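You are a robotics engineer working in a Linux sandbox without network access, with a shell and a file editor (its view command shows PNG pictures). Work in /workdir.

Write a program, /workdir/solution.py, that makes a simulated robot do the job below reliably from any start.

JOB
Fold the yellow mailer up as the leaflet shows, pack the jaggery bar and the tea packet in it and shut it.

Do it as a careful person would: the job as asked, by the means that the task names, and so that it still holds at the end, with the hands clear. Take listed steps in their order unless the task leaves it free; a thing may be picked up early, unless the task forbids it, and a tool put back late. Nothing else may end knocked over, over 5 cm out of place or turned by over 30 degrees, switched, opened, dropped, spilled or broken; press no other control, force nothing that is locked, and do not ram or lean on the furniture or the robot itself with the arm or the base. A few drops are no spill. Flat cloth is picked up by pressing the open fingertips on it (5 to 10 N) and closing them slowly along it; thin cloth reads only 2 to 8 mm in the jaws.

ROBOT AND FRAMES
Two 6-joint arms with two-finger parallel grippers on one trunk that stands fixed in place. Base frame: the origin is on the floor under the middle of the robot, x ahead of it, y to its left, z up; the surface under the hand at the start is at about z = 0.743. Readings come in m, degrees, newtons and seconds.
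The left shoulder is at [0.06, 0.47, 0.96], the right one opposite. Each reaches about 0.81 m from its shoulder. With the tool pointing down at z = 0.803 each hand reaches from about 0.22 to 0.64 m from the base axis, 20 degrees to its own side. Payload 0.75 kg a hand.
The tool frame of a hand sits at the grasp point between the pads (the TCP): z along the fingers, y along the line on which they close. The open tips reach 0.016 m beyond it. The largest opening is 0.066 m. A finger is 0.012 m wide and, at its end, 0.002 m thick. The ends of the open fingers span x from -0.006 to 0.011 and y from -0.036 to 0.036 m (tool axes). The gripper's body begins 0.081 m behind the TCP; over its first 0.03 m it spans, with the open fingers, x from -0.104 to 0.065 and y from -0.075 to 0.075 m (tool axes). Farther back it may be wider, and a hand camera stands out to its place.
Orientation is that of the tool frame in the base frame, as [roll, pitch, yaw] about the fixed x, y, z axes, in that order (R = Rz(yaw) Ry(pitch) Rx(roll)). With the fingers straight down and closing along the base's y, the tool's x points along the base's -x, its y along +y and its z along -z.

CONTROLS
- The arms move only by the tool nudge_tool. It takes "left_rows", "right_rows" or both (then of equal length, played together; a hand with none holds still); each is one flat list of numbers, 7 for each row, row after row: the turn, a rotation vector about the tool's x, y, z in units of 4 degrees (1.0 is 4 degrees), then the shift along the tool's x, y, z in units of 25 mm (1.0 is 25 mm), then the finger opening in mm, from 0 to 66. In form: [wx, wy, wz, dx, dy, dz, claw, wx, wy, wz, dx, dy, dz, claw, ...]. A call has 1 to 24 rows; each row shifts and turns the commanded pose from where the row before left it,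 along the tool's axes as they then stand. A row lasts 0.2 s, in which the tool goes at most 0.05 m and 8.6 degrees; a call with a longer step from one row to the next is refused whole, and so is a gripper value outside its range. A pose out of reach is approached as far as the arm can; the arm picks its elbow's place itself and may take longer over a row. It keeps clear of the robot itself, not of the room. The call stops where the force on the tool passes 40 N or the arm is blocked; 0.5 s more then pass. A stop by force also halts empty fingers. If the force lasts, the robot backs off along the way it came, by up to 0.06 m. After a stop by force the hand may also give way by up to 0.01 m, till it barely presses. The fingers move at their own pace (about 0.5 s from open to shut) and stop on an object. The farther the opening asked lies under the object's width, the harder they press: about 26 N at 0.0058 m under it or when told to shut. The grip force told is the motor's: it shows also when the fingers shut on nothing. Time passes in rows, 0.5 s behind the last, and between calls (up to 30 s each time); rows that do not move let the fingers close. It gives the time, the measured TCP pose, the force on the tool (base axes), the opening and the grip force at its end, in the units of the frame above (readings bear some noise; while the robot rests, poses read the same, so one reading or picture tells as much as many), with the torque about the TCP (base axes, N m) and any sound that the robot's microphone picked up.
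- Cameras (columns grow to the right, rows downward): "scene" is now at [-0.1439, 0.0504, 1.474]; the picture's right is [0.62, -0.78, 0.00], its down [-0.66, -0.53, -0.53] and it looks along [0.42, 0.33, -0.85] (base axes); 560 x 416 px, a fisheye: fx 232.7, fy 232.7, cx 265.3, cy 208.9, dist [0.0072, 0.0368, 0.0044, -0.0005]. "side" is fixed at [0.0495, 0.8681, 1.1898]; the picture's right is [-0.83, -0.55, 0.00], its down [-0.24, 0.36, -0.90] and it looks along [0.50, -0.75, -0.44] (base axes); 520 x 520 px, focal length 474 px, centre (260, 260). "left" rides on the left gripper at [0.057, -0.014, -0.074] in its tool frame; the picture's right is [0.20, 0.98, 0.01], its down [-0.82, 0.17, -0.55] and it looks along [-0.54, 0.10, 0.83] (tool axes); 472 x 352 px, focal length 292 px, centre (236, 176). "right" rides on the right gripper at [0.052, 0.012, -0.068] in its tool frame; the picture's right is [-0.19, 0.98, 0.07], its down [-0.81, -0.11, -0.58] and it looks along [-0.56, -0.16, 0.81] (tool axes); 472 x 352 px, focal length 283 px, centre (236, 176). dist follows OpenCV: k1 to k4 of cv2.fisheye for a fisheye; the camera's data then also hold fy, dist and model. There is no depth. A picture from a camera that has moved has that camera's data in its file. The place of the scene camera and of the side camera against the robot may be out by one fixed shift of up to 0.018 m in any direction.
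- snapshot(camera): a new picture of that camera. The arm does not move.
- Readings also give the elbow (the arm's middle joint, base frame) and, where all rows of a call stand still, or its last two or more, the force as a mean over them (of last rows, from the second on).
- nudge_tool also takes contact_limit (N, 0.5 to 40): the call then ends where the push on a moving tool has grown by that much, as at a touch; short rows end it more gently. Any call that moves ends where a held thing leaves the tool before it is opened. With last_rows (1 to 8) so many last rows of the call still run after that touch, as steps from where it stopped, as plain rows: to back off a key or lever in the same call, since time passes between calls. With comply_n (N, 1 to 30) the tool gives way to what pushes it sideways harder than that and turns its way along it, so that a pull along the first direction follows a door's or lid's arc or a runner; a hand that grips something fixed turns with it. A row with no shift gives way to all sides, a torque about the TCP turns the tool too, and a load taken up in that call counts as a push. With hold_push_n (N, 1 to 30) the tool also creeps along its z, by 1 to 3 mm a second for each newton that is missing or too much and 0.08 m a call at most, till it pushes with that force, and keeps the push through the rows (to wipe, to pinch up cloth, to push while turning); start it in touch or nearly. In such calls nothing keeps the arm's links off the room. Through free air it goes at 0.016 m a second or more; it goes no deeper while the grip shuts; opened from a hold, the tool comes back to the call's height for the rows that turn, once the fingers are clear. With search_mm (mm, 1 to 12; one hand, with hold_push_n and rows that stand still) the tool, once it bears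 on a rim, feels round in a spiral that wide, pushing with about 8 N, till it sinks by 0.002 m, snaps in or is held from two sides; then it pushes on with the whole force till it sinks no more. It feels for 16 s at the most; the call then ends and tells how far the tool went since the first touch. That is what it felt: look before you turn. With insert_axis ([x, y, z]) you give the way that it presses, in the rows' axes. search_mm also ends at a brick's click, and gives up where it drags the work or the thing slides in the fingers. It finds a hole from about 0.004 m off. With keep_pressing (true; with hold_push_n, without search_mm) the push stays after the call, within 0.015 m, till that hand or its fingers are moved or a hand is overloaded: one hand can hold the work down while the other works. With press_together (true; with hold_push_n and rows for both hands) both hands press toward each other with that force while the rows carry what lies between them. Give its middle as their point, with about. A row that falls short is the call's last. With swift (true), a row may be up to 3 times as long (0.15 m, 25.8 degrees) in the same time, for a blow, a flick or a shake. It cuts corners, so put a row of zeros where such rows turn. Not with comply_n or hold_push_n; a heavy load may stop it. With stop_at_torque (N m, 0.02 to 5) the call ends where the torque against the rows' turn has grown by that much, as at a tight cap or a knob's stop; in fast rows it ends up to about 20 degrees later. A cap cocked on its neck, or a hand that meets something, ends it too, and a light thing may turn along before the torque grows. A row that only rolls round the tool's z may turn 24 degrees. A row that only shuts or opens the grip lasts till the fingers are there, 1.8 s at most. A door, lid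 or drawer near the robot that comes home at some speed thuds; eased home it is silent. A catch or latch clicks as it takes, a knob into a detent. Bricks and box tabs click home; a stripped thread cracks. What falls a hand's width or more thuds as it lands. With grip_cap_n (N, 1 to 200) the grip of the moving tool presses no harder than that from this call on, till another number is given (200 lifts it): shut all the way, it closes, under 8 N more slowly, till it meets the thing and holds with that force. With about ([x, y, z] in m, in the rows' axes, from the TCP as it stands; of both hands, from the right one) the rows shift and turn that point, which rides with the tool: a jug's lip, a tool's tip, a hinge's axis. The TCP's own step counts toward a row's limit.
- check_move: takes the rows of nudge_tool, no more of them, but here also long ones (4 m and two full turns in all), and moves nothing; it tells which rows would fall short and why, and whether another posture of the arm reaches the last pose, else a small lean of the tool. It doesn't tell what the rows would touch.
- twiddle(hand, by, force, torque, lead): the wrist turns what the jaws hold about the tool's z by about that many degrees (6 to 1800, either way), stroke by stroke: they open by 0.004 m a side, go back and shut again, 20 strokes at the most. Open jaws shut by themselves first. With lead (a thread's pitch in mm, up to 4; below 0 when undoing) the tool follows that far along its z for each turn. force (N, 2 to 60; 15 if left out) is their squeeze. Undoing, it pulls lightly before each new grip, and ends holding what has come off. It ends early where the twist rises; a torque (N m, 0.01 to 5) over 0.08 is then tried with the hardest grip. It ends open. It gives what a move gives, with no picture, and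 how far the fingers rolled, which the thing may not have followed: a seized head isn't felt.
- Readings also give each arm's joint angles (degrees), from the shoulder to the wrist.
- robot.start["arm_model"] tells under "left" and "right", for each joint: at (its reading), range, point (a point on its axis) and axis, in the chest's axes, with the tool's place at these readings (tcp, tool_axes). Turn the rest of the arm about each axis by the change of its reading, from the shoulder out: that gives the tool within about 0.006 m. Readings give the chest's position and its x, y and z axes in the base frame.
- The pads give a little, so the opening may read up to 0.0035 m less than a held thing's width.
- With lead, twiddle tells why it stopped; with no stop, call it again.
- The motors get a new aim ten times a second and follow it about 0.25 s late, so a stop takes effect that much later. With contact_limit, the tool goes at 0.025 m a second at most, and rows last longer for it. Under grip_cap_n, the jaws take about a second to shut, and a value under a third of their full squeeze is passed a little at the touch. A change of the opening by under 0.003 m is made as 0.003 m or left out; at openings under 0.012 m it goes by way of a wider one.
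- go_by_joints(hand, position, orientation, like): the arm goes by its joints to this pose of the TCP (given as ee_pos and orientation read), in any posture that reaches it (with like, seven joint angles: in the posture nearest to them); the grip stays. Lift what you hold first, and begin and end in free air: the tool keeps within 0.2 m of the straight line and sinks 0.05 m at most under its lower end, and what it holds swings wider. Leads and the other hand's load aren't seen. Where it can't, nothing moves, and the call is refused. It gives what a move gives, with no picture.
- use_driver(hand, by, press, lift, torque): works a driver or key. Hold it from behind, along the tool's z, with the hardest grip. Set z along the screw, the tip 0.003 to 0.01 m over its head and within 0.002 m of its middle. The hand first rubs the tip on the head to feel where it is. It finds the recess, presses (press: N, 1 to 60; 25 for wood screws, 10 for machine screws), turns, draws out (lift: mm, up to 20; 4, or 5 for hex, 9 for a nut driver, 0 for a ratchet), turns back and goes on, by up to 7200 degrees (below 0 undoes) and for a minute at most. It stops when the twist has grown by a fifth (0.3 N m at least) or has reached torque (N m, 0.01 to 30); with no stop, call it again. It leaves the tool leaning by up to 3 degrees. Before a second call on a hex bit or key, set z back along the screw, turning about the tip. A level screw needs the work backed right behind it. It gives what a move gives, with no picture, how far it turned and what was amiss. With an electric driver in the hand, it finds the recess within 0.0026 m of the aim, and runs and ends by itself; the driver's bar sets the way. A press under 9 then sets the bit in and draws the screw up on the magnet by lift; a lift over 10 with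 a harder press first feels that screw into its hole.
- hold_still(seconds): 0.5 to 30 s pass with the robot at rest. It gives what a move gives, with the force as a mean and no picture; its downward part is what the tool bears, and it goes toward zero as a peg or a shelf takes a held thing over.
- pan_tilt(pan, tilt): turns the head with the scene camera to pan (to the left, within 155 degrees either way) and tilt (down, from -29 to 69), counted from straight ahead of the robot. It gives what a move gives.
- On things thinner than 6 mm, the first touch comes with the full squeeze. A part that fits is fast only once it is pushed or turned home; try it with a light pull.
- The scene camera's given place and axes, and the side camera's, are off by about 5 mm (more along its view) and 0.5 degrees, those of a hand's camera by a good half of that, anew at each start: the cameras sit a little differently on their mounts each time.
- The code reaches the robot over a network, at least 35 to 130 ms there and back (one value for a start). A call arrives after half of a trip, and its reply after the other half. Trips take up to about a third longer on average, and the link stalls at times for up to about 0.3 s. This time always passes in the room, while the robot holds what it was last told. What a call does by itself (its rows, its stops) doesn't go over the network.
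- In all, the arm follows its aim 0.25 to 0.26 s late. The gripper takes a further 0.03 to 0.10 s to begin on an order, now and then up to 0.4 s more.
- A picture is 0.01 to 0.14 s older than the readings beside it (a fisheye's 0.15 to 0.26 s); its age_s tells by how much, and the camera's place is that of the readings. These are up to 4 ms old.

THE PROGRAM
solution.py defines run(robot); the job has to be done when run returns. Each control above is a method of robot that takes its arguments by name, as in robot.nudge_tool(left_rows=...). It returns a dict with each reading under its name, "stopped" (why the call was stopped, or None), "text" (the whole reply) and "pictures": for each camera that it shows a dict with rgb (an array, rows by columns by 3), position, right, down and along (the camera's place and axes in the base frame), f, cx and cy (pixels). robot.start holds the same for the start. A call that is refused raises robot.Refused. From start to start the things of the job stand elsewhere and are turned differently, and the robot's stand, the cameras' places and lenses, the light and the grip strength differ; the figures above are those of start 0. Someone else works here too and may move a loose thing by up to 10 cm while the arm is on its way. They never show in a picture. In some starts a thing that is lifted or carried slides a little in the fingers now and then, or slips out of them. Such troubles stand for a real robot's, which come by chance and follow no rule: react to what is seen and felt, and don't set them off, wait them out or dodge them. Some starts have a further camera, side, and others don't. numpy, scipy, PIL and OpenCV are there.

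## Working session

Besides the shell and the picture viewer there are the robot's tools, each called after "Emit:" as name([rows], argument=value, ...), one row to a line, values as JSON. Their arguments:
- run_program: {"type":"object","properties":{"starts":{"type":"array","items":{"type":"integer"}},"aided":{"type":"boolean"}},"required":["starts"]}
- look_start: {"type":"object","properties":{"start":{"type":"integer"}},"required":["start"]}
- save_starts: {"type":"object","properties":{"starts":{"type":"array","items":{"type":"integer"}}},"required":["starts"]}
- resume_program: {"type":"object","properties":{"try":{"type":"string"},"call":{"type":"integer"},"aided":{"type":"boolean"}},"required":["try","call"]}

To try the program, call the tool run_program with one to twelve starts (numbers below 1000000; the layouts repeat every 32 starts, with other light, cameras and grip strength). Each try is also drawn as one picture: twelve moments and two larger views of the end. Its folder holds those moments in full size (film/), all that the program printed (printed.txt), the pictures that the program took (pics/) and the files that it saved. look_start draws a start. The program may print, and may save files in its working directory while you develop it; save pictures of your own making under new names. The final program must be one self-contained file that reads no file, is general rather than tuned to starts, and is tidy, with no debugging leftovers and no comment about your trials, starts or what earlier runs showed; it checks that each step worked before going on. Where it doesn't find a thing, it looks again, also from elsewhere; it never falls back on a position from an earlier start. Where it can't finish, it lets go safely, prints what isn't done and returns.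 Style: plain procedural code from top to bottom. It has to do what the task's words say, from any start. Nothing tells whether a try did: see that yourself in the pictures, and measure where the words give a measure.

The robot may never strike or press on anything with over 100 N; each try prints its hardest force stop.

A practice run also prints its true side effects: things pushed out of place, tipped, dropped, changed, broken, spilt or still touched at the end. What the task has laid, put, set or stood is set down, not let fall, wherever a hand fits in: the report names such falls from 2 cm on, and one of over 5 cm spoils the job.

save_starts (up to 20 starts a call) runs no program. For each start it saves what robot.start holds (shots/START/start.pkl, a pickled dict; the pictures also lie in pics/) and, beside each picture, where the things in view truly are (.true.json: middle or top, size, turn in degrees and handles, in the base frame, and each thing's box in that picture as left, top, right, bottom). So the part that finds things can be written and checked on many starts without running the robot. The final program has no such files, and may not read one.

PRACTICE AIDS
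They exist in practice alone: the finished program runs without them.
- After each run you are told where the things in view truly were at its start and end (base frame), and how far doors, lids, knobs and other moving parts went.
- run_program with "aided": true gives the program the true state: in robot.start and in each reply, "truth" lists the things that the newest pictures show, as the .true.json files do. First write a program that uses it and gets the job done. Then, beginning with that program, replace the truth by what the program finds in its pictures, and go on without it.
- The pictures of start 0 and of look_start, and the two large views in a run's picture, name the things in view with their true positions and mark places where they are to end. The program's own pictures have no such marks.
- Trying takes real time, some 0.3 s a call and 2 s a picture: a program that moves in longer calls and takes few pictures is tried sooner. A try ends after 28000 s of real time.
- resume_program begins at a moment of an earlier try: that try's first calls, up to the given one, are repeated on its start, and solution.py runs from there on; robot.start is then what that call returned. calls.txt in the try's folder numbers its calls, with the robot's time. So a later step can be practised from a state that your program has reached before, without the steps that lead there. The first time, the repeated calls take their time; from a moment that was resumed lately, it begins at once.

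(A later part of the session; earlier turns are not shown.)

Emit:
run_program(starts=[192,200,201,202,216,220,190,178,180,186,189,197], aided=true)

```text
start 192: the program ran to its end; ended at 1011 s after 479 calls; force stops 0; side effects: none; picture: runs/068_start192/film.png
truly, at the start (base frame, m): yellow mailer middle [0.395, 0.279, 0.744], turned -81.0 degrees; jaggery bar middle [0.553, -0.054, 0.756], turned -116.0 degrees; yellow mailer inside top [0.399, 0.28, 0.746], turned -81.0 degrees; tea packet middle [0.472, -0.056, 0.757], turned -105.0 degrees; yellow mailer back wall middle [0.486, 0.293, 0.744], turned to -0.0 degrees (shut 90.0, open 0.0); yellow mailer left outer wall middle [0.376, 0.404, 0.744], turned to -0.0 degrees (shut 90.0, open 0.0); yellow mailer front wall middle [0.305, 0.266, 0.744], turned to 0.0 degrees (shut 90.0, open 0.0); yellow mailer left back ear middle [0.467, 0.408, 0.744], turned to 0.0 degrees (shut 90.0, open 0.0); yellow mailer left wall top middle [0.371, 0.439, 0.744], turned to 0.0 degrees (shut 90.0, open 0.0); yellow mailer left front ear middle [0.289, 0.381, 0.744], turned to -0.0 degrees (shut 90.0, open 0.0); yellow mailer right outer wall middle [0.414, 0.155, 0.744], turned to -0.0 degrees (shut 90.0, open 0.0); yellow mailer right back ear middle [0.502, 0.178, 0.744], turned to 0.0 degrees (shut 90.0, open 0.0); yellow mailer lid middle [0.575, 0.306, 0.744], turned to -0.0 degrees (shut 90.0, open 0.0); yellow mailer left inner wall middle [0.366, 0.474, 0.744], turned to 0.0 degrees (shut 90.0, open 0.0); yellow mailer right front ear middle [0.323, 0.151, 0.744], turned to -0.0 degrees (shut 90.0, open 0.0); yellow mailer left lid wing middle [0.559, 0.411, 0.744], turned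 to 0.0 degrees (shut 90.0, open 0.0)
truly, at the end (base frame, m): yellow mailer middle [0.356, 0.078, 0.744], turned 6.0 degrees; jaggery bar middle [0.361, 0.094, 0.755], turned -175.0 degrees; yellow mailer inside top [0.356, 0.082, 0.746], turned 6.0 degrees; tea packet middle [0.357, 0.098, 0.775], turned -174.0 degrees; yellow mailer back wall middle [0.35, 0.136, 0.777], turned to 91.1 degrees (shut 90.0, open 0.0); yellow mailer right back ear middle [0.443, 0.119, 0.775], turned to 89.5 degrees (shut 90.0, open 0.0); yellow mailer left back ear middle [0.263, 0.101, 0.775], turned to 89.5 degrees (shut 90.0, open 0.0); yellow mailer lid middle [0.356, 0.079, 0.807], turned to 91.2 degrees (shut 90.0, open 0.0); yellow mailer right wall top middle [0.446, 0.087, 0.81], turned to 81.0 degrees (shut 90.0, open 0.0); yellow mailer right lid wing middle [0.434, 0.087, 0.783], turned to 98.3 degrees (shut 90.0, open 0.0); yellow mailer left wall top middle [0.267, 0.069, 0.81], turned to 79.3 degrees (shut 90.0, open 0.0); yellow mailer right inner wall middle [0.442, 0.087, 0.779], turned to 98.3 degrees (shut 90.0, open 0.0); yellow mailer right outer wall middle [0.449, 0.088, 0.777], turned to 89.6 degrees (shut 90.0, open 0.0); yellow mailer left lid wing middle [0.28, 0.071, 0.784], turned to 103.3 degrees (shut 90.0, open 0.0); yellow mailer left inner wall middle [0.27, 0.07, 0.779], turned to 100.0 degrees (shut 90.0, open 0.0); yellow mailer left outer wall middle [0.263, 0.069, 0.777], turned to 89.7 degrees (shut 90.0, open 0.0)
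truly, parts that move: yellow mailer back wall turns from 90 (shut) to 0 (open) degrees: -0 at the start, -0 to 151.6 on the way, 91.1 at the end; yellow mailer left outer wall turns from 90 (shut) to 0 (open) degrees: -0 at the start, -0 to 90.4 on the way, 89.7 at the end; yellow mailer front wall turns from 90 (shut) to 0 (open) degrees: 0 at the start, 0 to 102 on the way, 89.2 at the end; yellow mailer left back ear turns from 90 (shut) to 0 (open) degrees: 0 at the start, -38.3 to 172 on the way, 89.5 at the end; yellow mailer left wall top turns from 90 (shut) to 0 (open) degrees: 0 at the start, 0 to 88.3 on the way, 79.3 at the end; yellow mailer left front ear turns from 90 (shut) to 0 (open) degrees: -0 at the start, -0 to 172 on the way, 89.5 at the end; yellow mailer right outer wall turns from 90 (shut) to 0 (open) degrees: -0 at the start, -0 to 90.4 on the way, 89.6 at the end; yellow mailer right back ear turns from 90 (shut) to 0 (open) degrees: 0 at the start, -42.6 to 172 on the way, 89.5 at the end
The mailer is folded, packed and shut.

start 200: the program ran to its end; ended at 1031 s after 501 calls; force stops 0; side effects: none; picture: runs/068_start200/film.png
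truly, at the start (base frame, m): yellow mailer middle [0.33, 0.269, 0.748], turned -104.0 degrees; jaggery bar middle [0.389, -0.107, 0.761], turned -75.0 degrees; yellow mailer inside top [0.334, 0.268, 0.75], turned -104.0 degrees; tea packet middle [0.455, -0.055, 0.761], turned 128.0 degrees; yellow mailer left outer wall middle [0.361, 0.391, 0.748], turned to -0.0 degrees (shut 90.0, open 0.0); yellow mailer left wall top middle [0.37, 0.426, 0.748], turned to 0.0 degrees (shut 90.0, open 0.0); yellow mailer left front ear middle [0.272, 0.404, 0.748], turned to -0.0 degrees (shut 90.0, open 0.0); yellow mailer left inner wall middle [0.379, 0.46, 0.748], turned to 0.0 degrees (shut 90.0, open 0.0); yellow mailer left back ear middle [0.446, 0.359, 0.748], turned to 0.0 degrees (shut 90.0, open 0.0); yellow mailer front wall middle [0.242, 0.292, 0.748], turned to 0.0 degrees (shut 90.0, open 0.0); yellow mailer right inner wall middle [0.28, 0.078, 0.748], turned to 0.0 degrees (shut 90.0, open 0.0); yellow mailer back wall middle [0.419, 0.246, 0.748], turned to -0.0 degrees (shut 90.0, open 0.0); yellow mailer right wall top middle [0.289, 0.113, 0.748], turned to 0.0 degrees (shut 90.0, open 0.0); parcel tray middle [0.422, -0.081, 0.753], turned 128.0 degrees; yellow mailer left lid wing middle [0.533, 0.326, 0.748], turned to 0.0 degrees (shut 90.0, open 0.0); yellow mailer right outer wall middle [0.298, 0.147, 0.748], turned to -0.0 degrees (shut 90.0, open 0.0)
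truly, at the end (base frame, m): yellow mailer middle [0.3, 0.065, 0.748], turned -8.0 degrees; jaggery bar middle [0.302, 0.081, 0.76], turned 173.0 degrees; yellow mailer inside top [0.301, 0.069, 0.75], turned -8.0 degrees; tea packet middle [0.3, 0.083, 0.779], turned -8.0 degrees; napkin middle [0.591, -0.335, 0.77], its own corners [[0.592, -0.316, 0.747], [0.58, -0.435, 0.755], [0.617, -0.451, 0.747], [0.668, -0.219, 0.747]], 30% lying open; yellow mailer back wall middle [0.308, 0.123, 0.781], turned to 91.2 degrees (shut 90.0, open 0.0); yellow mailer left back ear middle [0.215, 0.109, 0.779], turned to 89.5 degrees (shut 90.0, open 0.0); yellow mailer right back ear middle [0.394, 0.085, 0.779], turned to 89.5 degrees (shut 90.0, open 0.0); yellow mailer lid middle [0.3, 0.066, 0.811], turned to 91.1 degrees (shut 90.0, open 0.0); yellow mailer left wall top middle [0.211, 0.077, 0.814], turned to 80.7 degrees (shut 90.0, open 0.0); yellow mailer left lid wing middle [0.224, 0.076, 0.787], turned to 103.3 degrees (shut 90.0, open 0.0); yellow mailer left inner wall middle [0.214, 0.077, 0.782], turned to 98.6 degrees (shut 90.0, open 0.0); yellow mailer right wall top middle [0.389, 0.054, 0.814], turned to 80.6 degrees (shut 90.0, open 0.0); yellow mailer left outer wall middle [0.207, 0.078, 0.781], turned to 89.6 degrees (shut 90.0, open 0.0); parcel tray middle [0.423, -0.082, 0.753], turned 128.0 degrees
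truly, parts that move: yellow mailer left outer wall turns from 90 (shut) to 0 (open) degrees: -0 at the start, -0 to 90.4 on the way, 89.6 at the end; yellow mailer left wall top turns from 90 (shut) to 0 (open) degrees: 0 at the start, 0 to 97.3 on the way, 80.7 at the end; yellow mailer left front ear turns from 90 (shut) to 0 (open) degrees: -0 at the start, -0 to 172 on the way, 89.5 at the end; yellow mailer left inner wall turns from 90 (shut) to 0 (open) degrees: 0 at the start, -0.1 to 107.3 on the way, 98.6 at the end; yellow mailer left back ear turns from 90 (shut) to 0 (open) degrees: 0 at the start, -39.6 to 172 on the way, 89.5 at the end; yellow mailer front wall turns from 90 (shut) to 0 (open) degrees: 0 at the start, 0 to 102 on the way, 89.2 at the end; yellow mailer right inner wall turns from 90 (shut) to 0 (open) degrees: 0 at the start, 0 to 109.7 on the way, 98.6 at the end; yellow mailer back wall turns from 90 (shut) to 0 (open) degrees: -0 at the start, -0 to 151.9 on the way, 91.2 at the end
Trouble in closing the left side: a pose was out of reach
The mailer is folded, packed and shut.

start 201: the program ran to its end; ended at 998 s after 465 calls; force stops 0; side effects: none; picture: runs/068_start201/film.png
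truly, at the start (base frame, m): yellow mailer middle [0.402, 0.293, 0.739], turned -96.0 degrees; jaggery bar middle [0.497, -0.049, 0.752], turned 94.0 degrees; yellow mailer inside top [0.406, 0.292, 0.741], turned -96.0 degrees; tea packet middle [0.42, -0.095, 0.752], turned -93.0 degrees; parcel tray middle [0.458, -0.076, 0.744], turned -56.0 degrees; yellow mailer right inner wall middle [0.381, 0.097, 0.739], turned to 0.0 degrees (shut 90.0, open 0.0); yellow mailer right wall top middle [0.385, 0.132, 0.739], turned to 0.0 degrees (shut 90.0, open 0.0); yellow mailer right outer wall middle [0.389, 0.167, 0.739], turned to -0.0 degrees (shut 90.0, open 0.0); yellow mailer right front ear middle [0.3, 0.187, 0.739], turned to -0.0 degrees (shut 90.0, open 0.0); yellow mailer left outer wall middle [0.416, 0.418, 0.739], turned to -0.0 degrees (shut 90.0, open 0.0); yellow mailer right back ear middle [0.48, 0.168, 0.739], turned to 0.0 degrees (shut 90.0, open 0.0); yellow mailer back wall middle [0.493, 0.283, 0.739], turned to -0.0 degrees (shut 90.0, open 0.0); yellow mailer left back ear middle [0.504, 0.399, 0.739], turned to 0.0 degrees (shut 90.0, open 0.0); yellow mailer left wall top middle [0.419, 0.454, 0.739], turned to 0.0 degrees (shut 90.0, open 0.0); yellow mailer front wall middle [0.311, 0.302, 0.739], turned to 0.0 degrees (shut 90.0, open 0.0); yellow mailer left front ear middle [0.325, 0.418, 0.739], turned to -0.0 degrees (shut 90.0, open 0.0)
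truly, at the end (base frame, m): yellow mailer middle [0.313, 0.066, 0.739], turned -11.0 degrees; jaggery bar middle [0.316, 0.081, 0.751], turned -10.0 degrees; yellow mailer inside top [0.314, 0.07, 0.741], turned -11.0 degrees; tea packet middle [0.318, 0.084, 0.771], turned 169.0 degrees; yellow mailer back wall middle [0.324, 0.123, 0.772], turned to 91.2 degrees (shut 90.0, open 0.0); yellow mailer left back ear middle [0.23, 0.114, 0.77], turned to 89.5 degrees (shut 90.0, open 0.0); yellow mailer left wall top middle [0.224, 0.082, 0.805], turned to 80.1 degrees (shut 90.0, open 0.0); yellow mailer lid middle [0.313, 0.066, 0.802], turned to 91.1 degrees (shut 90.0, open 0.0); napkin middle [0.671, -0.281, 0.761], its own corners [[0.67, -0.262, 0.738], [0.669, -0.381, 0.746], [0.707, -0.394, 0.738], [0.736, -0.158, 0.738]], 30% lying open; yellow mailer right back ear middle [0.407, 0.081, 0.77], turned to 89.5 degrees (shut 90.0, open 0.0); yellow mailer left lid wing middle [0.237, 0.08, 0.778], turned to 101.7 degrees (shut 90.0, open 0.0); yellow mailer left inner wall middle [0.228, 0.082, 0.773], turned to 99.2 degrees (shut 90.0, open 0.0); yellow mailer left outer wall middle [0.221, 0.083, 0.772], turned to 89.7 degrees (shut 90.0, open 0.0); yellow mailer right wall top middle [0.401, 0.049, 0.805], turned to 81.0 degrees (shut 90.0, open 0.0)
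truly, parts that move: yellow mailer right inner wall turns from 90 (shut) to 0 (open) degrees: 0 at the start, 0 to 109.9 on the way, 98.3 at the end; yellow mailer right wall top turns from 90 (shut) to 0 (open) degrees: 0 at the start, -0.4 to 98 on the way, 81 at the end; yellow mailer right outer wall turns from 90 (shut) to 0 (open) degrees: -0 at the start, -0 to 90.4 on the way, 89.6 at the end; yellow mailer right front ear turns from 90 (shut) to 0 (open) degrees: -0 at the start, -0 to 172 on the way, 89.5 at the end; yellow mailer left outer wall turns from 90 (shut) to 0 (open) degrees: -0 at the start, -0 to 90.4 on the way, 89.7 at the end; yellow mailer right back ear turns from 90 (shut) to 0 (open) degrees: 0 at the start, -41.7 to 172 on the way, 89.5 at the end; yellow mailer back wall turns from 90 (shut) to 0 (open) degrees: -0 at the start, -0 to 151.3 on the way, 91.2 at the end; yellow mailer left back ear turns from 90 (shut) to 0 (open) degrees: 0 at the start, -39 to 172 on the way, 89.5 at the end
The mailer is folded, packed and shut.

start 202: the program ran to its end; ended at 975 s after 489 calls; force stops 0; side effects: none; picture: runs/068_start202/film.png
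truly, at the start (base frame, m): yellow mailer middle [0.293, 0.203, 0.732], turned -103.0 degrees; jaggery bar middle [0.335, -0.203, 0.744], turned -10.0 degrees; yellow mailer inside top [0.297, 0.202, 0.733], turned -103.0 degrees; tea packet middle [0.353, -0.107, 0.745], turned 38.0 degrees; parcel tray middle [0.344, -0.155, 0.736], turned -11.0 degrees; yellow mailer left back ear middle [0.407, 0.296, 0.732], turned to 0.0 degrees (shut 90.0, open 0.0); yellow mailer right inner wall middle [0.248, 0.011, 0.732], turned to 0.0 degrees (shut 90.0, open 0.0); yellow mailer left lid wing middle [0.495, 0.265, 0.732], turned to 0.0 degrees (shut 90.0, open 0.0); yellow mailer right back ear middle [0.355, 0.069, 0.732], turned to 0.0 degrees (shut 90.0, open 0.0); yellow mailer right wall top middle [0.256, 0.045, 0.732], turned to 0.0 degrees (shut 90.0, open 0.0); yellow mailer left outer wall middle [0.322, 0.326, 0.732], turned to -0.0 degrees (shut 90.0, open 0.0); yellow mailer right lid wing middle [0.446, 0.058, 0.732], turned to 0.0 degrees (shut 90.0, open 0.0); yellow mailer back wall middle [0.382, 0.182, 0.732], turned to -0.0 degrees (shut 90.0, open 0.0); yellow mailer left wall top middle [0.33, 0.36, 0.732], turned to 0.0 degrees (shut 90.0, open 0.0); yellow mailer right outer wall middle [0.265, 0.08, 0.732], turned to -0.0 degrees (shut 90.0, open 0.0); yellow mailer left inner wall middle [0.338, 0.395, 0.732], turned to 0.0 degrees (shut 90.0, open 0.0)
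truly, at the end (base frame, m): yellow mailer middle [0.378, 0.087, 0.732], turned 23.0 degrees; jaggery bar middle [0.373, 0.103, 0.743], turned 23.0 degrees; yellow mailer inside top [0.376, 0.091, 0.733], turned 23.0 degrees; tea packet middle [0.373, 0.104, 0.764], turned -157.0 degrees; napkin middle [0.612, -0.333, 0.753], its own corners [[0.612, -0.314, 0.731], [0.61, -0.433, 0.738], [0.648, -0.446, 0.731], [0.679, -0.21, 0.731]], 30% lying open; parcel tray middle [0.344, -0.155, 0.736], turned -11.0 degrees; yellow mailer back wall middle [0.355, 0.141, 0.764], turned to 91.2 degrees (shut 90.0, open 0.0); yellow mailer right back ear middle [0.448, 0.152, 0.762], turned to 89.5 degrees (shut 90.0, open 0.0); yellow mailer right wall top middle [0.461, 0.123, 0.797], turned to 80.1 degrees (shut 90.0, open 0.0); yellow mailer right lid wing middle [0.45, 0.119, 0.77], turned to 98.6 degrees (shut 90.0, open 0.0); yellow mailer right inner wall middle [0.457, 0.122, 0.766], turned to 99.2 degrees (shut 90.0, open 0.0); yellow mailer right outer wall middle [0.464, 0.124, 0.764], turned to 89.7 degrees (shut 90.0, open 0.0); yellow mailer lid middle [0.378, 0.088, 0.794], turned to 91.1 degrees (shut 90.0, open 0.0); yellow mailer left back ear middle [0.282, 0.081, 0.762], turned to 89.5 degrees (shut 90.0, open 0.0); yellow mailer right front ear middle [0.474, 0.093, 0.763], turned to 89.5 degrees (shut 90.0, open 0.0); yellow mailer left wall top middle [0.295, 0.052, 0.797], turned to 80.6 degrees (shut 90.0, open 0.0)
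truly, parts that move: yellow mailer left back ear turns from 90 (shut) to 0 (open) degrees: 0 at the start, -40.2 to 172 on the way, 89.5 at the end; yellow mailer right inner wall turns from 90 (shut) to 0 (open) degrees: 0 at the start, 0 to 109.6 on the way, 99.2 at the end; yellow mailer left lid wing turns from 90 (shut) to 0 (open) degrees: 0 at the start, -6.3 to 172 on the way, 103.2 at the end; yellow mailer right back ear turns from 90 (shut) to 0 (open) degrees: 0 at the start, -45 to 172 on the way, 89.5 at the end; yellow mailer right wall top turns from 90 (shut) to 0 (open) degrees: 0 at the start, -0.4 to 98.1 on the way, 80.1 at the end; yellow mailer left outer wall turns from 90 (shut) to 0 (open) degrees: -0 at the start, -0 to 90.4 on the way, 89.6 at the end; yellow mailer right lid wing turns from 90 (shut) to 0 (open) degrees: 0 at the start, 0 to 172 on the way, 98.6 at the end; yellow mailer back wall turns from 90 (shut) to 0 (open) degrees: -0 at the start, -0 to 152.2 on the way, 91.2 at the end
The mailer is folded, packed and shut.

start 216: the program ran to its end; ended at 881 s after 467 calls; force stops 0; side effects: none; picture: runs/068_start216/film.png
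truly, at the start (base frame, m): yellow mailer middle [0.45, 0.142, 0.733], turned -43.0 degrees; jaggery bar middle [0.411, -0.257, 0.745], turned -90.0 degrees; yellow mailer inside top [0.452, 0.145, 0.735], turned -43.0 degrees; tea packet middle [0.466, -0.179, 0.746], turned 101.0 degrees; parcel tray middle [0.439, -0.218, 0.738], turned 144.0 degrees; yellow mailer left front ear middle [0.303, 0.155, 0.733], turned to -0.0 degrees (shut 90.0, open 0.0); yellow mailer right front ear middle [0.474, -0.003, 0.733], turned to -0.0 degrees (shut 90.0, open 0.0); yellow mailer front wall middle [0.388, 0.075, 0.733], turned to 0.0 degrees (shut 90.0, open 0.0); yellow mailer left outer wall middle [0.357, 0.228, 0.733], turned to -0.0 degrees (shut 90.0, open 0.0); yellow mailer left wall top middle [0.331, 0.252, 0.733], turned to -0.0 degrees (shut 90.0, open 0.0); yellow mailer left inner wall middle [0.305, 0.276, 0.733], turned to 0.0 degrees (shut 90.0, open 0.0); yellow mailer right outer wall middle [0.542, 0.057, 0.733], turned to -0.0 degrees (shut 90.0, open 0.0); yellow mailer right wall top middle [0.569, 0.032, 0.733], turned to 0.0 degrees (shut 90.0, open 0.0); yellow mailer right inner wall middle [0.595, 0.009, 0.733], turned to 0.0 degrees (shut 90.0, open 0.0); yellow mailer left back ear middle [0.426, 0.287, 0.733], turned to 0.0 degrees (shut 90.0, open 0.0); yellow mailer back wall middle [0.512, 0.21, 0.733], turned to -0.0 degrees (shut 90.0, open 0.0)
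truly, at the end (base frame, m): yellow mailer middle [0.36, 0.055, 0.733], turned 0.0 degrees; jaggery bar middle [0.361, 0.076, 0.744], turned 2.0 degrees; yellow mailer inside top [0.36, 0.059, 0.735], turned 0.0 degrees; tea packet middle [0.361, 0.072, 0.764], turned -179.0 degrees; parcel tray middle [0.437, -0.22, 0.738], turned 144.0 degrees; napkin middle [0.631, -0.378, 0.755], its own corners [[0.633, -0.36, 0.732], [0.613, -0.477, 0.74], [0.648, -0.496, 0.732], [0.715, -0.268, 0.732]], 30% lying open; yellow mailer back wall middle [0.359, 0.113, 0.766], turned to 91.2 degrees (shut 90.0, open 0.0); yellow mailer left back ear middle [0.269, 0.086, 0.764], turned to 89.5 degrees (shut 90.0, open 0.0); yellow mailer right back ear middle [0.45, 0.087, 0.764], turned to 89.5 degrees (shut 90.0, open 0.0); yellow mailer lid middle [0.36, 0.055, 0.796], turned to 91.1 degrees (shut 90.0, open 0.0); yellow mailer left wall top middle [0.27, 0.054, 0.799], turned to 79.8 degrees (shut 90.0, open 0.0)
truly, parts that move: yellow mailer left front ear turns from 90 (shut) to 0 (open) degrees: -0 at the start, -0 to 172 on the way, 89.5 at the end; yellow mailer right front ear turns from 90 (shut) to 0 (open) degrees: -0 at the start, -0 to 172 on the way, 89.5 at the end; yellow mailer front wall turns from 90 (shut) to 0 (open) degrees: 0 at the start, 0 to 101.5 on the way, 89.2 at the end; yellow mailer left outer wall turns from 90 (shut) to 0 (open) degrees: -0 at the start, -0.2 to 90.4 on the way, 89.7 at the end; yellow mailer left wall top turns from 90 (shut) to 0 (open) degrees: -0 at the start, -0 to 94.8 on the way, 79.8 at the end; yellow mailer left inner wall turns from 90 (shut) to 0 (open) degrees: 0 at the start, 0 to 109.7 on the way, 99.5 at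 the end; yellow mailer right outer wall turns from 90 (shut) to 0 (open) degrees: -0 at the start, -0 to 90.4 on the way, 89.6 at the end; yellow mailer right wall top turns from 90 (shut) to 0 (open) degrees: 0 at the start, -0.5 to 98.1 on the way, 80.7 at the end
The mailer is folded, packed and shut.

start 220: the program ran to its end; ended at 984 s after 506 calls; force stops 2, the hardest at 46 N; side effects: none; picture: runs/068_start220/film.png
truly, at the start (base frame, m): yellow mailer middle [0.326, 0.162, 0.749], turned -36.0 degrees; jaggery bar middle [0.563, -0.158, 0.76], turned -140.0 degrees; yellow mailer inside top [0.328, 0.165, 0.75], turned -36.0 degrees; tea packet middle [0.504, -0.089, 0.762], turned 8.0 degrees; yellow mailer back wall middle [0.38, 0.236, 0.749], turned to -0.0 degrees (shut 90.0, open 0.0); yellow mailer right back ear middle [0.473, 0.166, 0.749], turned to 0.0 degrees (shut 90.0, open 0.0); yellow mailer right outer wall middle [0.427, 0.087, 0.749], turned to -0.0 degrees (shut 90.0, open 0.0); yellow mailer lid middle [0.433, 0.308, 0.749], turned to -0.0 degrees (shut 90.0, open 0.0); yellow mailer right front ear middle [0.366, 0.021, 0.749], turned to -0.0 degrees (shut 90.0, open 0.0); yellow mailer left back ear middle [0.285, 0.303, 0.749], turned to 0.0 degrees (shut 90.0, open 0.0); yellow mailer front wall middle [0.272, 0.088, 0.749], turned to 0.0 degrees (shut 90.0, open 0.0); yellow mailer right lid wing middle [0.519, 0.246, 0.749], turned to 0.0 degrees (shut 90.0, open 0.0); yellow mailer right wall top middle [0.456, 0.066, 0.749], turned to 0.0 degrees (shut 90.0, open 0.0); yellow mailer left outer wall middle [0.224, 0.237, 0.749], turned to -0.0 degrees (shut 90.0, open 0.0); yellow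 mailer left lid wing middle [0.348, 0.372, 0.749], turned to 0.0 degrees (shut 90.0, open 0.0); yellow mailer right inner wall middle [0.485, 0.045, 0.749], turned to 0.0 degrees (shut 90.0, open 0.0)
truly, at the end (base frame, m): yellow mailer middle [0.367, 0.053, 0.749], turned -1.0 degrees; jaggery bar middle [0.361, 0.068, 0.76], turned -2.0 degrees; yellow mailer inside top [0.367, 0.057, 0.75], turned -1.0 degrees; tea packet middle [0.366, 0.069, 0.78], turned 180.0 degrees; yellow mailer back wall middle [0.368, 0.111, 0.781], turned to 91.1 degrees (shut 90.0, open 0.0); mailer leaflet middle [0.753, 0.444, 0.88], turned -54.0 degrees; yellow mailer left back ear middle [0.278, 0.086, 0.779], turned to 89.5 degrees (shut 90.0, open 0.0); yellow mailer right back ear middle [0.458, 0.084, 0.779], turned to 89.5 degrees (shut 90.0, open 0.0); yellow mailer lid middle [0.367, 0.053, 0.811], turned to 91.2 degrees (shut 90.0, open 0.0); yellow mailer left wall top middle [0.277, 0.054, 0.814], turned to 79.4 degrees (shut 90.0, open 0.0); parcel tray middle [0.534, -0.123, 0.753], turned 41.0 degrees; yellow mailer left lid wing middle [0.291, 0.054, 0.788], turned to 103.2 degrees (shut 90.0, open 0.0)
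truly, parts that move: yellow mailer back wall turns from 90 (shut) to 0 (open) degrees: -0 at the start, -0 to 152.1 on the way, 91.1 at the end; yellow mailer right back ear turns from 90 (shut) to 0 (open) degrees: 0 at the start, -44.5 to 172 on the way, 89.5 at the end; yellow mailer right outer wall turns from 90 (shut) to 0 (open) degrees: -0 at the start, -0 to 90.4 on the way, 89.6 at the end; yellow mailer lid turns from 90 (shut) to 0 (open) degrees: -0 at the start, -44.2 to 91.2 on the way, 91.2 at the end; yellow mailer right front ear turns from 90 (shut) to 0 (open) degrees: -0 at the start, -0 to 172 on the way, 89.5 at the end; yellow mailer left back ear turns from 90 (shut) to 0 (open) degrees: 0 at the start, -40 to 172 on the way, 89.5 at the end; yellow mailer front wall turns from 90 (shut) to 0 (open) degrees: 0 at the start, 0 to 102.9 on the way, 89.2 at the end; yellow mailer right lid wing turns from 90 (shut) to 0 (open) degrees: 0 at the start, 0 to 172 on the way, 98.8 at the end
Trouble in raising the front wall: stopped in row 1 (left hand): the force on the tool passed its limit at 46 N (the readings are from after the stop); the commanded pose is now the measured one
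Trouble in raising the front wall: stopped in row 20 (left hand): the force on the tool passed its limit at 40 N (the readings are from after the stop); the commanded pose is now the measured one
The mailer is folded, packed and shut.

start 190: the program ran to its end; ended at 1028 s after 539 calls; force stops 0; side effects: none; picture: runs/068_start190/film.png
truly, at the start (base frame, m): yellow mailer middle [0.314, 0.167, 0.743], turned -109.0 degrees; jaggery bar middle [0.4, -0.121, 0.756], turned 24.0 degrees; yellow mailer inside top [0.318, 0.166, 0.745], turned -109.0 degrees; tea packet middle [0.431, -0.224, 0.756], turned 4.0 degrees; yellow mailer right inner wall middle [0.251, -0.019, 0.743], turned to 0.0 degrees (shut 90.0, open 0.0); yellow mailer right back ear middle [0.362, 0.028, 0.743], turned to 0.0 degrees (shut 90.0, open 0.0); parcel tray middle [0.423, -0.187, 0.748], turned 20.0 degrees; yellow mailer right wall top middle [0.262, 0.014, 0.743], turned to 0.0 degrees (shut 90.0, open 0.0); yellow mailer right lid wing middle [0.453, 0.008, 0.743], turned to 0.0 degrees (shut 90.0, open 0.0); yellow mailer right outer wall middle [0.274, 0.048, 0.743], turned to -0.0 degrees (shut 90.0, open 0.0); yellow mailer left outer wall middle [0.355, 0.287, 0.743], turned to -0.0 degrees (shut 90.0, open 0.0); yellow mailer left back ear middle [0.437, 0.249, 0.743], turned to 0.0 degrees (shut 90.0, open 0.0); yellow mailer back wall middle [0.401, 0.138, 0.743], turned to -0.0 degrees (shut 90.0, open 0.0); yellow mailer left wall top middle [0.366, 0.321, 0.743], turned to 0.0 degrees (shut 90.0, open 0.0); yellow mailer left front ear middle [0.266, 0.307, 0.743], turned to -0.0 degrees (shut 90.0, open 0.0); yellow mailer front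 wall middle [0.228, 0.197, 0.743], turned to 0.0 degrees (shut 90.0, open 0.0)
truly, at the end (base frame, m): yellow mailer middle [0.326, 0.043, 0.743], turned -6.0 degrees; jaggery bar middle [0.325, 0.059, 0.755], turned 175.0 degrees; yellow mailer inside top [0.326, 0.047, 0.745], turned -6.0 degrees; tea packet middle [0.327, 0.059, 0.776], turned 175.0 degrees; parcel tray middle [0.42, -0.189, 0.748], turned 19.0 degrees; napkin middle [0.622, -0.361, 0.765], its own corners [[0.621, -0.343, 0.742], [0.617, -0.462, 0.75], [0.655, -0.476, 0.742], [0.691, -0.24, 0.742]], 30% lying open; yellow mailer back wall middle [0.332, 0.101, 0.776], turned to 91.2 degrees (shut 90.0, open 0.0); yellow mailer left back ear middle [0.24, 0.084, 0.774], turned to 89.5 degrees (shut 90.0, open 0.0)
truly, parts that move: yellow mailer right inner wall turns from 90 (shut) to 0 (open) degrees: 0 at the start, -1.4 to 110.4 on the way, 99.2 at the end; yellow mailer right back ear turns from 90 (shut) to 0 (open) degrees: 0 at the start, -43.3 to 172 on the way, 89.5 at the end; yellow mailer right wall top turns from 90 (shut) to 0 (open) degrees: 0 at the start, -0.4 to 98.1 on the way, 80 at the end; yellow mailer right lid wing turns from 90 (shut) to 0 (open) degrees: 0 at the start, 0 to 172 on the way, 99 at the end; yellow mailer right outer wall turns from 90 (shut) to 0 (open) degrees: -0 at the start, -0 to 90.3 on the way, 89.7 at the end; yellow mailer left outer wall turns from 90 (shut) to 0 (open) degrees: -0 at the start, -0.2 to 90.4 on the way, 89.6 at the end; yellow mailer left back ear turns from 90 (shut) to 0 (open) degrees: 0 at the start, -38.4 to 172 on the way, 89.5 at the end; yellow mailer back wall turns from 90 (shut) to 0 (open) degrees: -0 at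 the start, -0 to 151.7 on the way, 91.2 at the end
Trouble in closing the right side: the side did not come up
The mailer is folded, packed and shut.

start 178: the program ran to its end; ended at 986 s after 515 calls; force stops 0; side effects: none; picture: runs/068_start178/film.png
truly, at the start (base frame, m): yellow mailer middle [0.366, 0.247, 0.732], turned -89.0 degrees; jaggery bar middle [0.367, -0.158, 0.745], turned -45.0 degrees; yellow mailer inside top [0.37, 0.247, 0.734], turned -89.0 degrees; tea packet middle [0.351, -0.247, 0.745], turned 173.0 degrees; yellow mailer left outer wall middle [0.363, 0.373, 0.732], turned to -0.0 degrees (shut 90.0, open 0.0); yellow mailer back wall middle [0.457, 0.248, 0.732], turned to -0.0 degrees (shut 90.0, open 0.0); yellow mailer left back ear middle [0.453, 0.364, 0.732], turned to 0.0 degrees (shut 90.0, open 0.0); yellow mailer left wall top middle [0.362, 0.408, 0.732], turned to 0.0 degrees (shut 90.0, open 0.0); yellow mailer front wall middle [0.274, 0.245, 0.732], turned to 0.0 degrees (shut 90.0, open 0.0); yellow mailer left front ear middle [0.273, 0.361, 0.732], turned to -0.0 degrees (shut 90.0, open 0.0); yellow mailer left inner wall middle [0.362, 0.444, 0.732], turned to 0.0 degrees (shut 90.0, open 0.0); yellow mailer right inner wall middle [0.369, 0.049, 0.732], turned to 0.0 degrees (shut 90.0, open 0.0); yellow mailer left lid wing middle [0.545, 0.356, 0.732], turned to 0.0 degrees (shut 90.0, open 0.0); yellow mailer lid middle [0.547, 0.25, 0.732], turned to -0.0 degrees (shut 90.0, open 0.0); yellow mailer right outer wall middle [0.368, 0.121, 0.732], turned to -0.0 degrees (shut 90.0, open 0.0); yellow mailer right wall top middle [0.369, 0.085, 0.732], turned to 0.0 degrees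 (shut 90.0, open 0.0)
truly, at the end (base frame, m): yellow mailer middle [0.33, 0.061, 0.732], turned -14.0 degrees; jaggery bar middle [0.336, 0.076, 0.744], turned -13.0 degrees; yellow mailer inside top [0.331, 0.065, 0.734], turned -14.0 degrees; tea packet middle [0.335, 0.075, 0.765], turned 167.0 degrees; parcel tray middle [0.359, -0.203, 0.737], turned -10.0 degrees; napkin middle [0.621, -0.346, 0.754], its own corners [[0.621, -0.328, 0.731], [0.615, -0.447, 0.739], [0.653, -0.461, 0.731], [0.692, -0.226, 0.731]], 30% lying open; yellow mailer back wall middle [0.344, 0.118, 0.765], turned to 91.2 degrees (shut 90.0, open 0.0); yellow mailer left back ear middle [0.25, 0.115, 0.763], turned to 89.5 degrees (shut 90.0, open 0.0); yellow mailer left wall top middle [0.242, 0.084, 0.798], turned to 80.2 degrees (shut 90.0, open 0.0); yellow mailer left lid wing middle [0.256, 0.081, 0.771], turned to 103.2 degrees (shut 90.0, open 0.0); yellow mailer left inner wall middle [0.246, 0.083, 0.766], turned to 99.1 degrees (shut 90.0, open 0.0); yellow mailer left outer wall middle [0.239, 0.084, 0.765], turned to 89.7 degrees (shut 90.0, open 0.0); yellow mailer lid middle [0.33, 0.062, 0.795], turned to 91.1 degrees (shut 90.0, open 0.0); yellow mailer right back ear middle [0.425, 0.07, 0.763], turned to 89.5 degrees (shut 90.0, open 0.0)
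truly, parts that move: yellow mailer left outer wall turns from 90 (shut) to 0 (open) degrees: -0 at the start, -0 to 90.4 on the way, 89.7 at the end; yellow mailer back wall turns from 90 (shut) to 0 (open) degrees: -0 at the start, -0 to 152.2 on the way, 91.2 at the end; yellow mailer left back ear turns from 90 (shut) to 0 (open) degrees: 0 at the start, -40.4 to 172 on the way, 89.5 at the end; yellow mailer left wall top turns from 90 (shut) to 0 (open) degrees: 0 at the start, 0 to 96.9 on the way, 80.2 at the end; yellow mailer front wall turns from 90 (shut) to 0 (open) degrees: 0 at the start, 0 to 103.2 on the way, 89.2 at the end; yellow mailer left front ear turns from 90 (shut) to 0 (open) degrees: -0 at the start, -0 to 172 on the way, 89.5 at the end; yellow mailer left inner wall turns from 90 (shut) to 0 (open) degrees: 0 at the start, -0.1 to 110.8 on the way, 99.1 at the end; yellow mailer right inner wall turns from 90 (shut) to 0 (open) degrees: 0 at the start, 0 to 109.9 on the way, 99.6 at the end
Trouble in raising the front wall: the front wall did not come up
The mailer is folded, packed and shut.

start 180: the program ran to its end; ended at 862 s after 453 calls; force stops 0; side effects: none; picture: runs/068_start180/film.png
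truly, at the start (base frame, m): yellow mailer middle [0.344, 0.024, 0.747], turned -95.0 degrees; jaggery bar middle [0.394, -0.294, 0.759], turned 180.0 degrees; yellow mailer inside top [0.348, 0.024, 0.748], turned -95.0 degrees; tea packet middle [0.391, -0.382, 0.759], turned -1.0 degrees; yellow mailer front wall middle [0.253, 0.031, 0.747], turned to 0.0 degrees (shut 90.0, open 0.0); parcel tray middle [0.395, -0.356, 0.752], turned 179.0 degrees; yellow mailer left front ear middle [0.263, 0.147, 0.747], turned to -0.0 degrees (shut 90.0, open 0.0); yellow mailer left outer wall middle [0.354, 0.15, 0.747], turned to -0.0 degrees (shut 90.0, open 0.0); yellow mailer right front ear middle [0.245, -0.085, 0.747], turned to -0.0 degrees (shut 90.0, open 0.0); yellow mailer back wall middle [0.435, 0.017, 0.747], turned to -0.0 degrees (shut 90.0, open 0.0); yellow mailer right outer wall middle [0.334, -0.102, 0.747], turned to -0.0 degrees (shut 90.0, open 0.0); yellow mailer left wall top middle [0.357, 0.185, 0.747], turned to 0.0 degrees (shut 90.0, open 0.0); yellow mailer left back ear middle [0.443, 0.133, 0.747], turned to 0.0 degrees (shut 90.0, open 0.0); yellow mailer right wall top middle [0.331, -0.137, 0.747], turned to 0.0 degrees (shut 90.0, open 0.0); yellow mailer right inner wall middle [0.328, -0.173, 0.747], turned to 0.0 degrees (shut 90.0, open 0.0); yellow mailer left inner wall middle [0.36, 0.22, 0.747], turned to 0.0 degrees (shut 90.0, open 0.0)
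truly, at the end (base frame, m): yellow mailer middle [0.362, 0.051, 0.747], turned 0.0 degrees; jaggery bar middle [0.363, 0.069, 0.758], turned -180.0 degrees; yellow mailer inside top [0.362, 0.055, 0.748], turned 0.0 degrees; tea packet middle [0.361, 0.069, 0.777], turned 0.0 degrees; parcel tray middle [0.394, -0.359, 0.752], turned 179.0 degrees; napkin middle [0.607, -0.52, 0.768], its own corners [[0.608, -0.502, 0.746], [0.595, -0.62, 0.754], [0.632, -0.637, 0.746], [0.684, -0.404, 0.746]], 30% lying open; yellow mailer back wall middle [0.362, 0.11, 0.78], turned to 91.1 degrees (shut 90.0, open 0.0); yellow mailer left back ear middle [0.272, 0.083, 0.778], turned to 89.5 degrees (shut 90.0, open 0.0); yellow mailer right back ear middle [0.452, 0.084, 0.778], turned to 89.5 degrees (shut 90.0, open 0.0); yellow mailer lid middle [0.362, 0.052, 0.81], turned to 91.2 degrees (shut 90.0, open 0.0); yellow mailer left wall top middle [0.272, 0.051, 0.812], turned to 80.7 degrees (shut 90.0, open 0.0)
truly, parts that move: yellow mailer front wall turns from 90 (shut) to 0 (open) degrees: 0 at the start, 0 to 103.2 on the way, 89.3 at the end; yellow mailer left front ear turns from 90 (shut) to 0 (open) degrees: -0 at the start, -0 to 172 on the way, 89.5 at the end; yellow mailer left outer wall turns from 90 (shut) to 0 (open) degrees: -0 at the start, -0.2 to 90.4 on the way, 89.6 at the end; yellow mailer right front ear turns from 90 (shut) to 0 (open) degrees: -0 at the start, -0 to 172 on the way, 89.5 at the end; yellow mailer back wall turns from 90 (shut) to 0 (open) degrees: -0 at the start, -0 to 151.9 on the way, 91.1 at the end; yellow mailer right outer wall turns from 90 (shut) to 0 (open) degrees: -0 at the start, -0 to 90.4 on the way, 89.6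 at the end; yellow mailer left wall top turns from 90 (shut) to 0 (open) degrees: 0 at the start, -0.2 to 96.9 on the way, 80.7 at the end; yellow mailer left back ear turns from 90 (shut) to 0 (open) degrees: 0 at the start, -39.7 to 172 on the way, 89.5 at the end
The mailer is folded, packed and shut.

start 186: the program ran to its end; ended at 852 s after 433 calls; force stops 0; side effects: none; picture: runs/068_start186/film.png
truly, at the start (base frame, m): yellow mailer middle [0.382, 0.149, 0.745], turned -75.0 degrees; jaggery bar middle [0.522, -0.239, 0.757], turned 60.0 degrees; yellow mailer inside top [0.385, 0.15, 0.747], turned -75.0 degrees; tea packet middle [0.443, -0.193, 0.757], turned -120.0 degrees; yellow mailer front wall middle [0.293, 0.126, 0.745], turned to 0.0 degrees (shut 90.0, open 0.0); parcel tray middle [0.483, -0.216, 0.75], turned 60.0 degrees; yellow mailer right front ear middle [0.324, 0.014, 0.745], turned to -0.0 degrees (shut 90.0, open 0.0); yellow mailer left front ear middle [0.265, 0.239, 0.745], turned to -0.0 degrees (shut 90.0, open 0.0); yellow mailer right outer wall middle [0.414, 0.028, 0.745], turned to -0.0 degrees (shut 90.0, open 0.0); yellow mailer left outer wall middle [0.35, 0.271, 0.745], turned to -0.0 degrees (shut 90.0, open 0.0); yellow mailer back wall middle [0.47, 0.173, 0.745], turned to -0.0 degrees (shut 90.0, open 0.0); yellow mailer right inner wall middle [0.432, -0.041, 0.745], turned to 0.0 degrees (shut 90.0, open 0.0); yellow mailer right wall top middle [0.423, -0.007, 0.745], turned to 0.0 degrees (shut 90.0, open 0.0); yellow mailer left wall top middle [0.341, 0.306, 0.745], turned to 0.0 degrees (shut 90.0, open 0.0); yellow mailer right back ear middle [0.498, 0.06,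 0.745], turned to 0.0 degrees (shut 90.0, open 0.0); yellow mailer left back ear middle [0.439, 0.285, 0.745], turned to 0.0 degrees (shut 90.0, open 0.0)
truly, at the end (base frame, m): yellow mailer middle [0.365, 0.051, 0.745], turned -1.0 degrees; jaggery bar middle [0.364, 0.068, 0.756], turned 179.0 degrees; yellow mailer inside top [0.365, 0.055, 0.747], turned -1.0 degrees; tea packet middle [0.366, 0.072, 0.776], turned -3.0 degrees; napkin middle [0.589, -0.42, 0.767], its own corners [[0.592, -0.402, 0.744], [0.569, -0.518, 0.752], [0.603, -0.538, 0.744], [0.677, -0.312, 0.744]], 30% lying open; parcel tray middle [0.482, -0.217, 0.75], turned 60.0 degrees; yellow mailer back wall middle [0.365, 0.11, 0.778], turned to 91.0 degrees (shut 90.0, open 0.0); yellow mailer left back ear middle [0.275, 0.085, 0.776], turned to 89.5 degrees (shut 90.0, open 0.0); yellow mailer right back ear middle [0.455, 0.082, 0.776], turned to 89.5 degrees (shut 90.0, open 0.0); yellow mailer lid middle [0.365, 0.052, 0.808], turned to 91.3 degrees (shut 90.0, open 0.0); yellow mailer left wall top middle [0.274, 0.053, 0.811], turned to 80.1 degrees (shut 90.0, open 0.0)
truly, parts that move: yellow mailer front wall turns from 90 (shut) to 0 (open) degrees: 0 at the start, 0 to 99.2 on the way, 89.4 at the end; yellow mailer right front ear turns from 90 (shut) to 0 (open) degrees: -0 at the start, -0 to 172 on the way, 89.5 at the end; yellow mailer left front ear turns from 90 (shut) to 0 (open) degrees: -0 at the start, -0 to 172 on the way, 89.5 at the end; yellow mailer right outer wall turns from 90 (shut) to 0 (open) degrees: -0 at the start, -0 to 90.4 on the way, 89.6 at the end; yellow mailer left outer wall turns from 90 (shut) to 0 (open) degrees: -0 at the start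, -0 to 90.4 on the way, 89.7 at the end; yellow mailer back wall turns from 90 (shut) to 0 (open) degrees: -0 at the start, -0 to 152.4 on the way, 91 at the end; yellow mailer right inner wall turns from 90 (shut) to 0 (open) degrees: 0 at the start, 0 to 110.1 on the way, 98.1 at the end; yellow mailer right wall top turns from 90 (shut) to 0 (open) degrees: 0 at the start, -0.5 to 98.1 on the way, 81.1 at the end
The mailer is folded, packed and shut.

start 189: the program ran to its end; ended at 1024 s after 535 calls; force stops 2, the hardest at 44 N; side effects: none; picture: runs/068_start189/film.png
truly, at the start (base frame, m): yellow mailer middle [0.282, -0.01, 0.733], turned -48.0 degrees; jaggery bar middle [0.456, -0.327, 0.745], turned 91.0 degrees; yellow mailer inside top [0.285, -0.007, 0.735], turned -48.0 degrees; tea packet middle [0.361, -0.328, 0.746], turned -45.0 degrees; parcel tray middle [0.409, -0.327, 0.738], turned 91.0 degrees; yellow mailer back wall middle [0.349, 0.052, 0.733], turned to -0.0 degrees (shut 90.0, open 0.0); yellow mailer front wall middle [0.215, -0.071, 0.733], turned to 0.0 degrees (shut 90.0, open 0.0); yellow mailer left outer wall middle [0.197, 0.083, 0.733], turned to -0.0 degrees (shut 90.0, open 0.0); yellow mailer left back ear middle [0.27, 0.137, 0.733], turned to 0.0 degrees (shut 90.0, open 0.0); yellow mailer right outer wall middle [0.367, -0.103, 0.733], turned to -0.0 degrees (shut 90.0, open 0.0); yellow mailer right back ear middle [0.427, -0.035, 0.733], turned to 0.0 degrees (shut 90.0, open 0.0); yellow mailer left wall top middle [0.173, 0.11, 0.733], turned to -0.0 degrees (shut 90.0, open 0.0); yellow mailer left front ear middle [0.137, 0.015, 0.733], turned to -0.0 degrees (shut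 90.0, open 0.0); yellow mailer lid middle [0.416, 0.113, 0.733], turned to -0.0 degrees (shut 90.0, open 0.0); yellow mailer right front ear middle [0.294, -0.156, 0.733], turned to -0.0 degrees (shut 90.0, open 0.0); yellow mailer right wall top middle [0.391, -0.129, 0.733], turned to 0.0 degrees (shut 90.0, open 0.0)
truly, at the end (base frame, m): yellow mailer middle [0.358, 0.053, 0.733], turned 0.0 degrees; jaggery bar middle [0.36, 0.068, 0.745], turned 0.0 degrees; yellow mailer inside top [0.358, 0.057, 0.735], turned 0.0 degrees; tea packet middle [0.357, 0.071, 0.765], turned 179.0 degrees; parcel tray middle [0.409, -0.327, 0.738], turned 91.0 degrees; napkin middle [0.555, -0.473, 0.755], its own corners [[0.554, -0.454, 0.732], [0.552, -0.573, 0.74], [0.589, -0.587, 0.732], [0.623, -0.351, 0.732]], 30% lying open; yellow mailer back wall middle [0.358, 0.112, 0.766], turned to 91.2 degrees (shut 90.0, open 0.0); yellow mailer left back ear middle [0.268, 0.086, 0.764], turned to 89.5 degrees (shut 90.0, open 0.0); yellow mailer right back ear middle [0.448, 0.085, 0.764], turned to 89.5 degrees (shut 90.0, open 0.0); yellow mailer lid middle [0.358, 0.054, 0.796], turned to 91.1 degrees (shut 90.0, open 0.0); yellow mailer left wall top middle [0.268, 0.054, 0.799], turned to 80.0 degrees (shut 90.0, open 0.0)
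truly, parts that move: yellow mailer back wall turns from 90 (shut) to 0 (open) degrees: -0 at the start, -0 to 152 on the way, 91.2 at the end; yellow mailer front wall turns from 90 (shut) to 0 (open) degrees: 0 at the start, 0 to 102.8 on the way, 89.2 at the end; yellow mailer left outer wall turns from 90 (shut) to 0 (open) degrees: -0 at the start, -0.2 to 90.4 on the way, 89.7 at the end; yellow mailer left back ear turns from 90 (shut) to 0 (open) degrees: 0 at the start, -39.4 to 172 on the way, 89.5 at the end; yellow mailer right outer wall turns from 90 (shut) to 0 (open) degrees: -0 at the start, -0 to 90.4 on the way, 89.7 at the end; yellow mailer right back ear turns from 90 (shut) to 0 (open) degrees: 0 at the start, -44.2 to 172 on the way, 89.5 at the end; yellow mailer left wall top turns from 90 (shut) to 0 (open) degrees: -0 at the start, -0 to 94 on the way, 80 at the end; yellow mailer left front ear turns from 90 (shut) to 0 (open) degrees: -0 at the start, -0 to 172 on the way, 89.5 at the end
Trouble in raising the front wall: stopped in row 1 (left hand): the force on the tool passed its limit at 44 N (the readings are from after the stop); the commanded pose is now the measured one
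Trouble in raising the front wall: stopped in row 16 (left hand): the force on the tool passed its limit at 40 N (the readings are from after the stop); the commanded pose is now the measured one
The mailer is folded, packed and shut.

start 197: the program ran to its end; ended at 900 s after 448 calls; force stops 0; side effects: none; picture: runs/068_start197/film.png
truly, at the start (base frame, m): yellow mailer middle [0.358, 0.086, 0.742], turned -58.0 degrees; jaggery bar middle [0.478, -0.24, 0.754], turned -112.0 degrees; yellow mailer inside top [0.361, 0.088, 0.743], turned -58.0 degrees; tea packet middle [0.568, -0.257, 0.755], turned -105.0 degrees; yellow mailer right front ear middle [0.343, -0.06, 0.742], turned to -0.0 degrees (shut 90.0, open 0.0); yellow mailer right inner wall middle [0.462, -0.081, 0.742], turned to 0.0 degrees (shut 90.0, open 0.0); yellow mailer right wall top middle [0.444, -0.051, 0.742], turned to 0.0 degrees (shut 90.0, open 0.0); parcel tray middle [0.533, -0.242, 0.746], turned 71.0 degrees; yellow mailer right outer wall middle [0.425, -0.021, 0.742], turned to -0.0 degrees (shut 90.0, open 0.0); yellow mailer front wall middle [0.28, 0.038, 0.742], turned to 0.0 degrees (shut 90.0, open 0.0); yellow mailer left front ear middle [0.219, 0.137, 0.742], turned to -0.0 degrees (shut 90.0, open 0.0); yellow mailer right back ear middle [0.496, 0.036, 0.742], turned to 0.0 degrees (shut 90.0, open 0.0); yellow mailer left outer wall middle [0.291, 0.193, 0.742], turned to -0.0 degrees (shut 90.0, open 0.0); yellow mailer left wall top middle [0.272, 0.223, 0.742], turned to 0.0 degrees (shut 90.0, open 0.0); yellow mailer back wall middle [0.435, 0.135, 0.742], turned to -0.0 degrees (shut 90.0, open 0.0); yellow mailer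 left inner wall middle [0.253, 0.253, 0.742], turned to 0.0 degrees (shut 90.0, open 0.0)
truly, at the end (base frame, m): yellow mailer middle [0.357, 0.056, 0.742], turned 0.0 degrees; jaggery bar middle [0.355, 0.074, 0.754], turned 0.0 degrees; yellow mailer inside top [0.357, 0.06, 0.743], turned 0.0 degrees; tea packet middle [0.355, 0.074, 0.774], turned 0.0 degrees; parcel tray middle [0.533, -0.242, 0.746], turned 71.0 degrees; napkin middle [0.655, -0.448, 0.763], its own corners [[0.655, -0.429, 0.741], [0.652, -0.548, 0.749], [0.689, -0.562, 0.741], [0.723, -0.326, 0.741]], 30% lying open; yellow mailer back wall middle [0.357, 0.115, 0.775], turned to 91.2 degrees (shut 90.0, open 0.0); yellow mailer left back ear middle [0.266, 0.088, 0.773], turned to 89.5 degrees (shut 90.0, open 0.0); yellow mailer right back ear middle [0.447, 0.089, 0.773], turned to 89.5 degrees (shut 90.0, open 0.0); yellow mailer lid middle [0.357, 0.057, 0.805], turned to 91.1 degrees (shut 90.0, open 0.0); yellow mailer left wall top middle [0.266, 0.056, 0.808], turned to 79.9 degrees (shut 90.0, open 0.0)
truly, parts that move: yellow mailer right front ear turns from 90 (shut) to 0 (open) degrees: -0 at the start, -0 to 172 on the way, 89.5 at the end; yellow mailer right inner wall turns from 90 (shut) to 0 (open) degrees: 0 at the start, 0 to 110.2 on the way, 98.8 at the end; yellow mailer right wall top turns from 90 (shut) to 0 (open) degrees: 0 at the start, -0.5 to 94.9 on the way, 80.5 at the end; yellow mailer right outer wall turns from 90 (shut) to 0 (open) degrees: -0 at the start, -0 to 90.4 on the way, 89.7 at the end; yellow mailer front wall turns from 90 (shut) to 0 (open) degrees: 0 at the start, 0 to 103.2 on the way, 89.2 at the end; yellow mailer left front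 ear turns from 90 (shut) to 0 (open) degrees: -0 at the start, -0 to 172 on the way, 89.5 at the end; yellow mailer right back ear turns from 90 (shut) to 0 (open) degrees: 0 at the start, -45.3 to 172 on the way, 89.5 at the end; yellow mailer left outer wall turns from 90 (shut) to 0 (open) degrees: -0 at the start, -0.3 to 90.4 on the way, 89.7 at the end
The mailer is folded, packed and shut.
```

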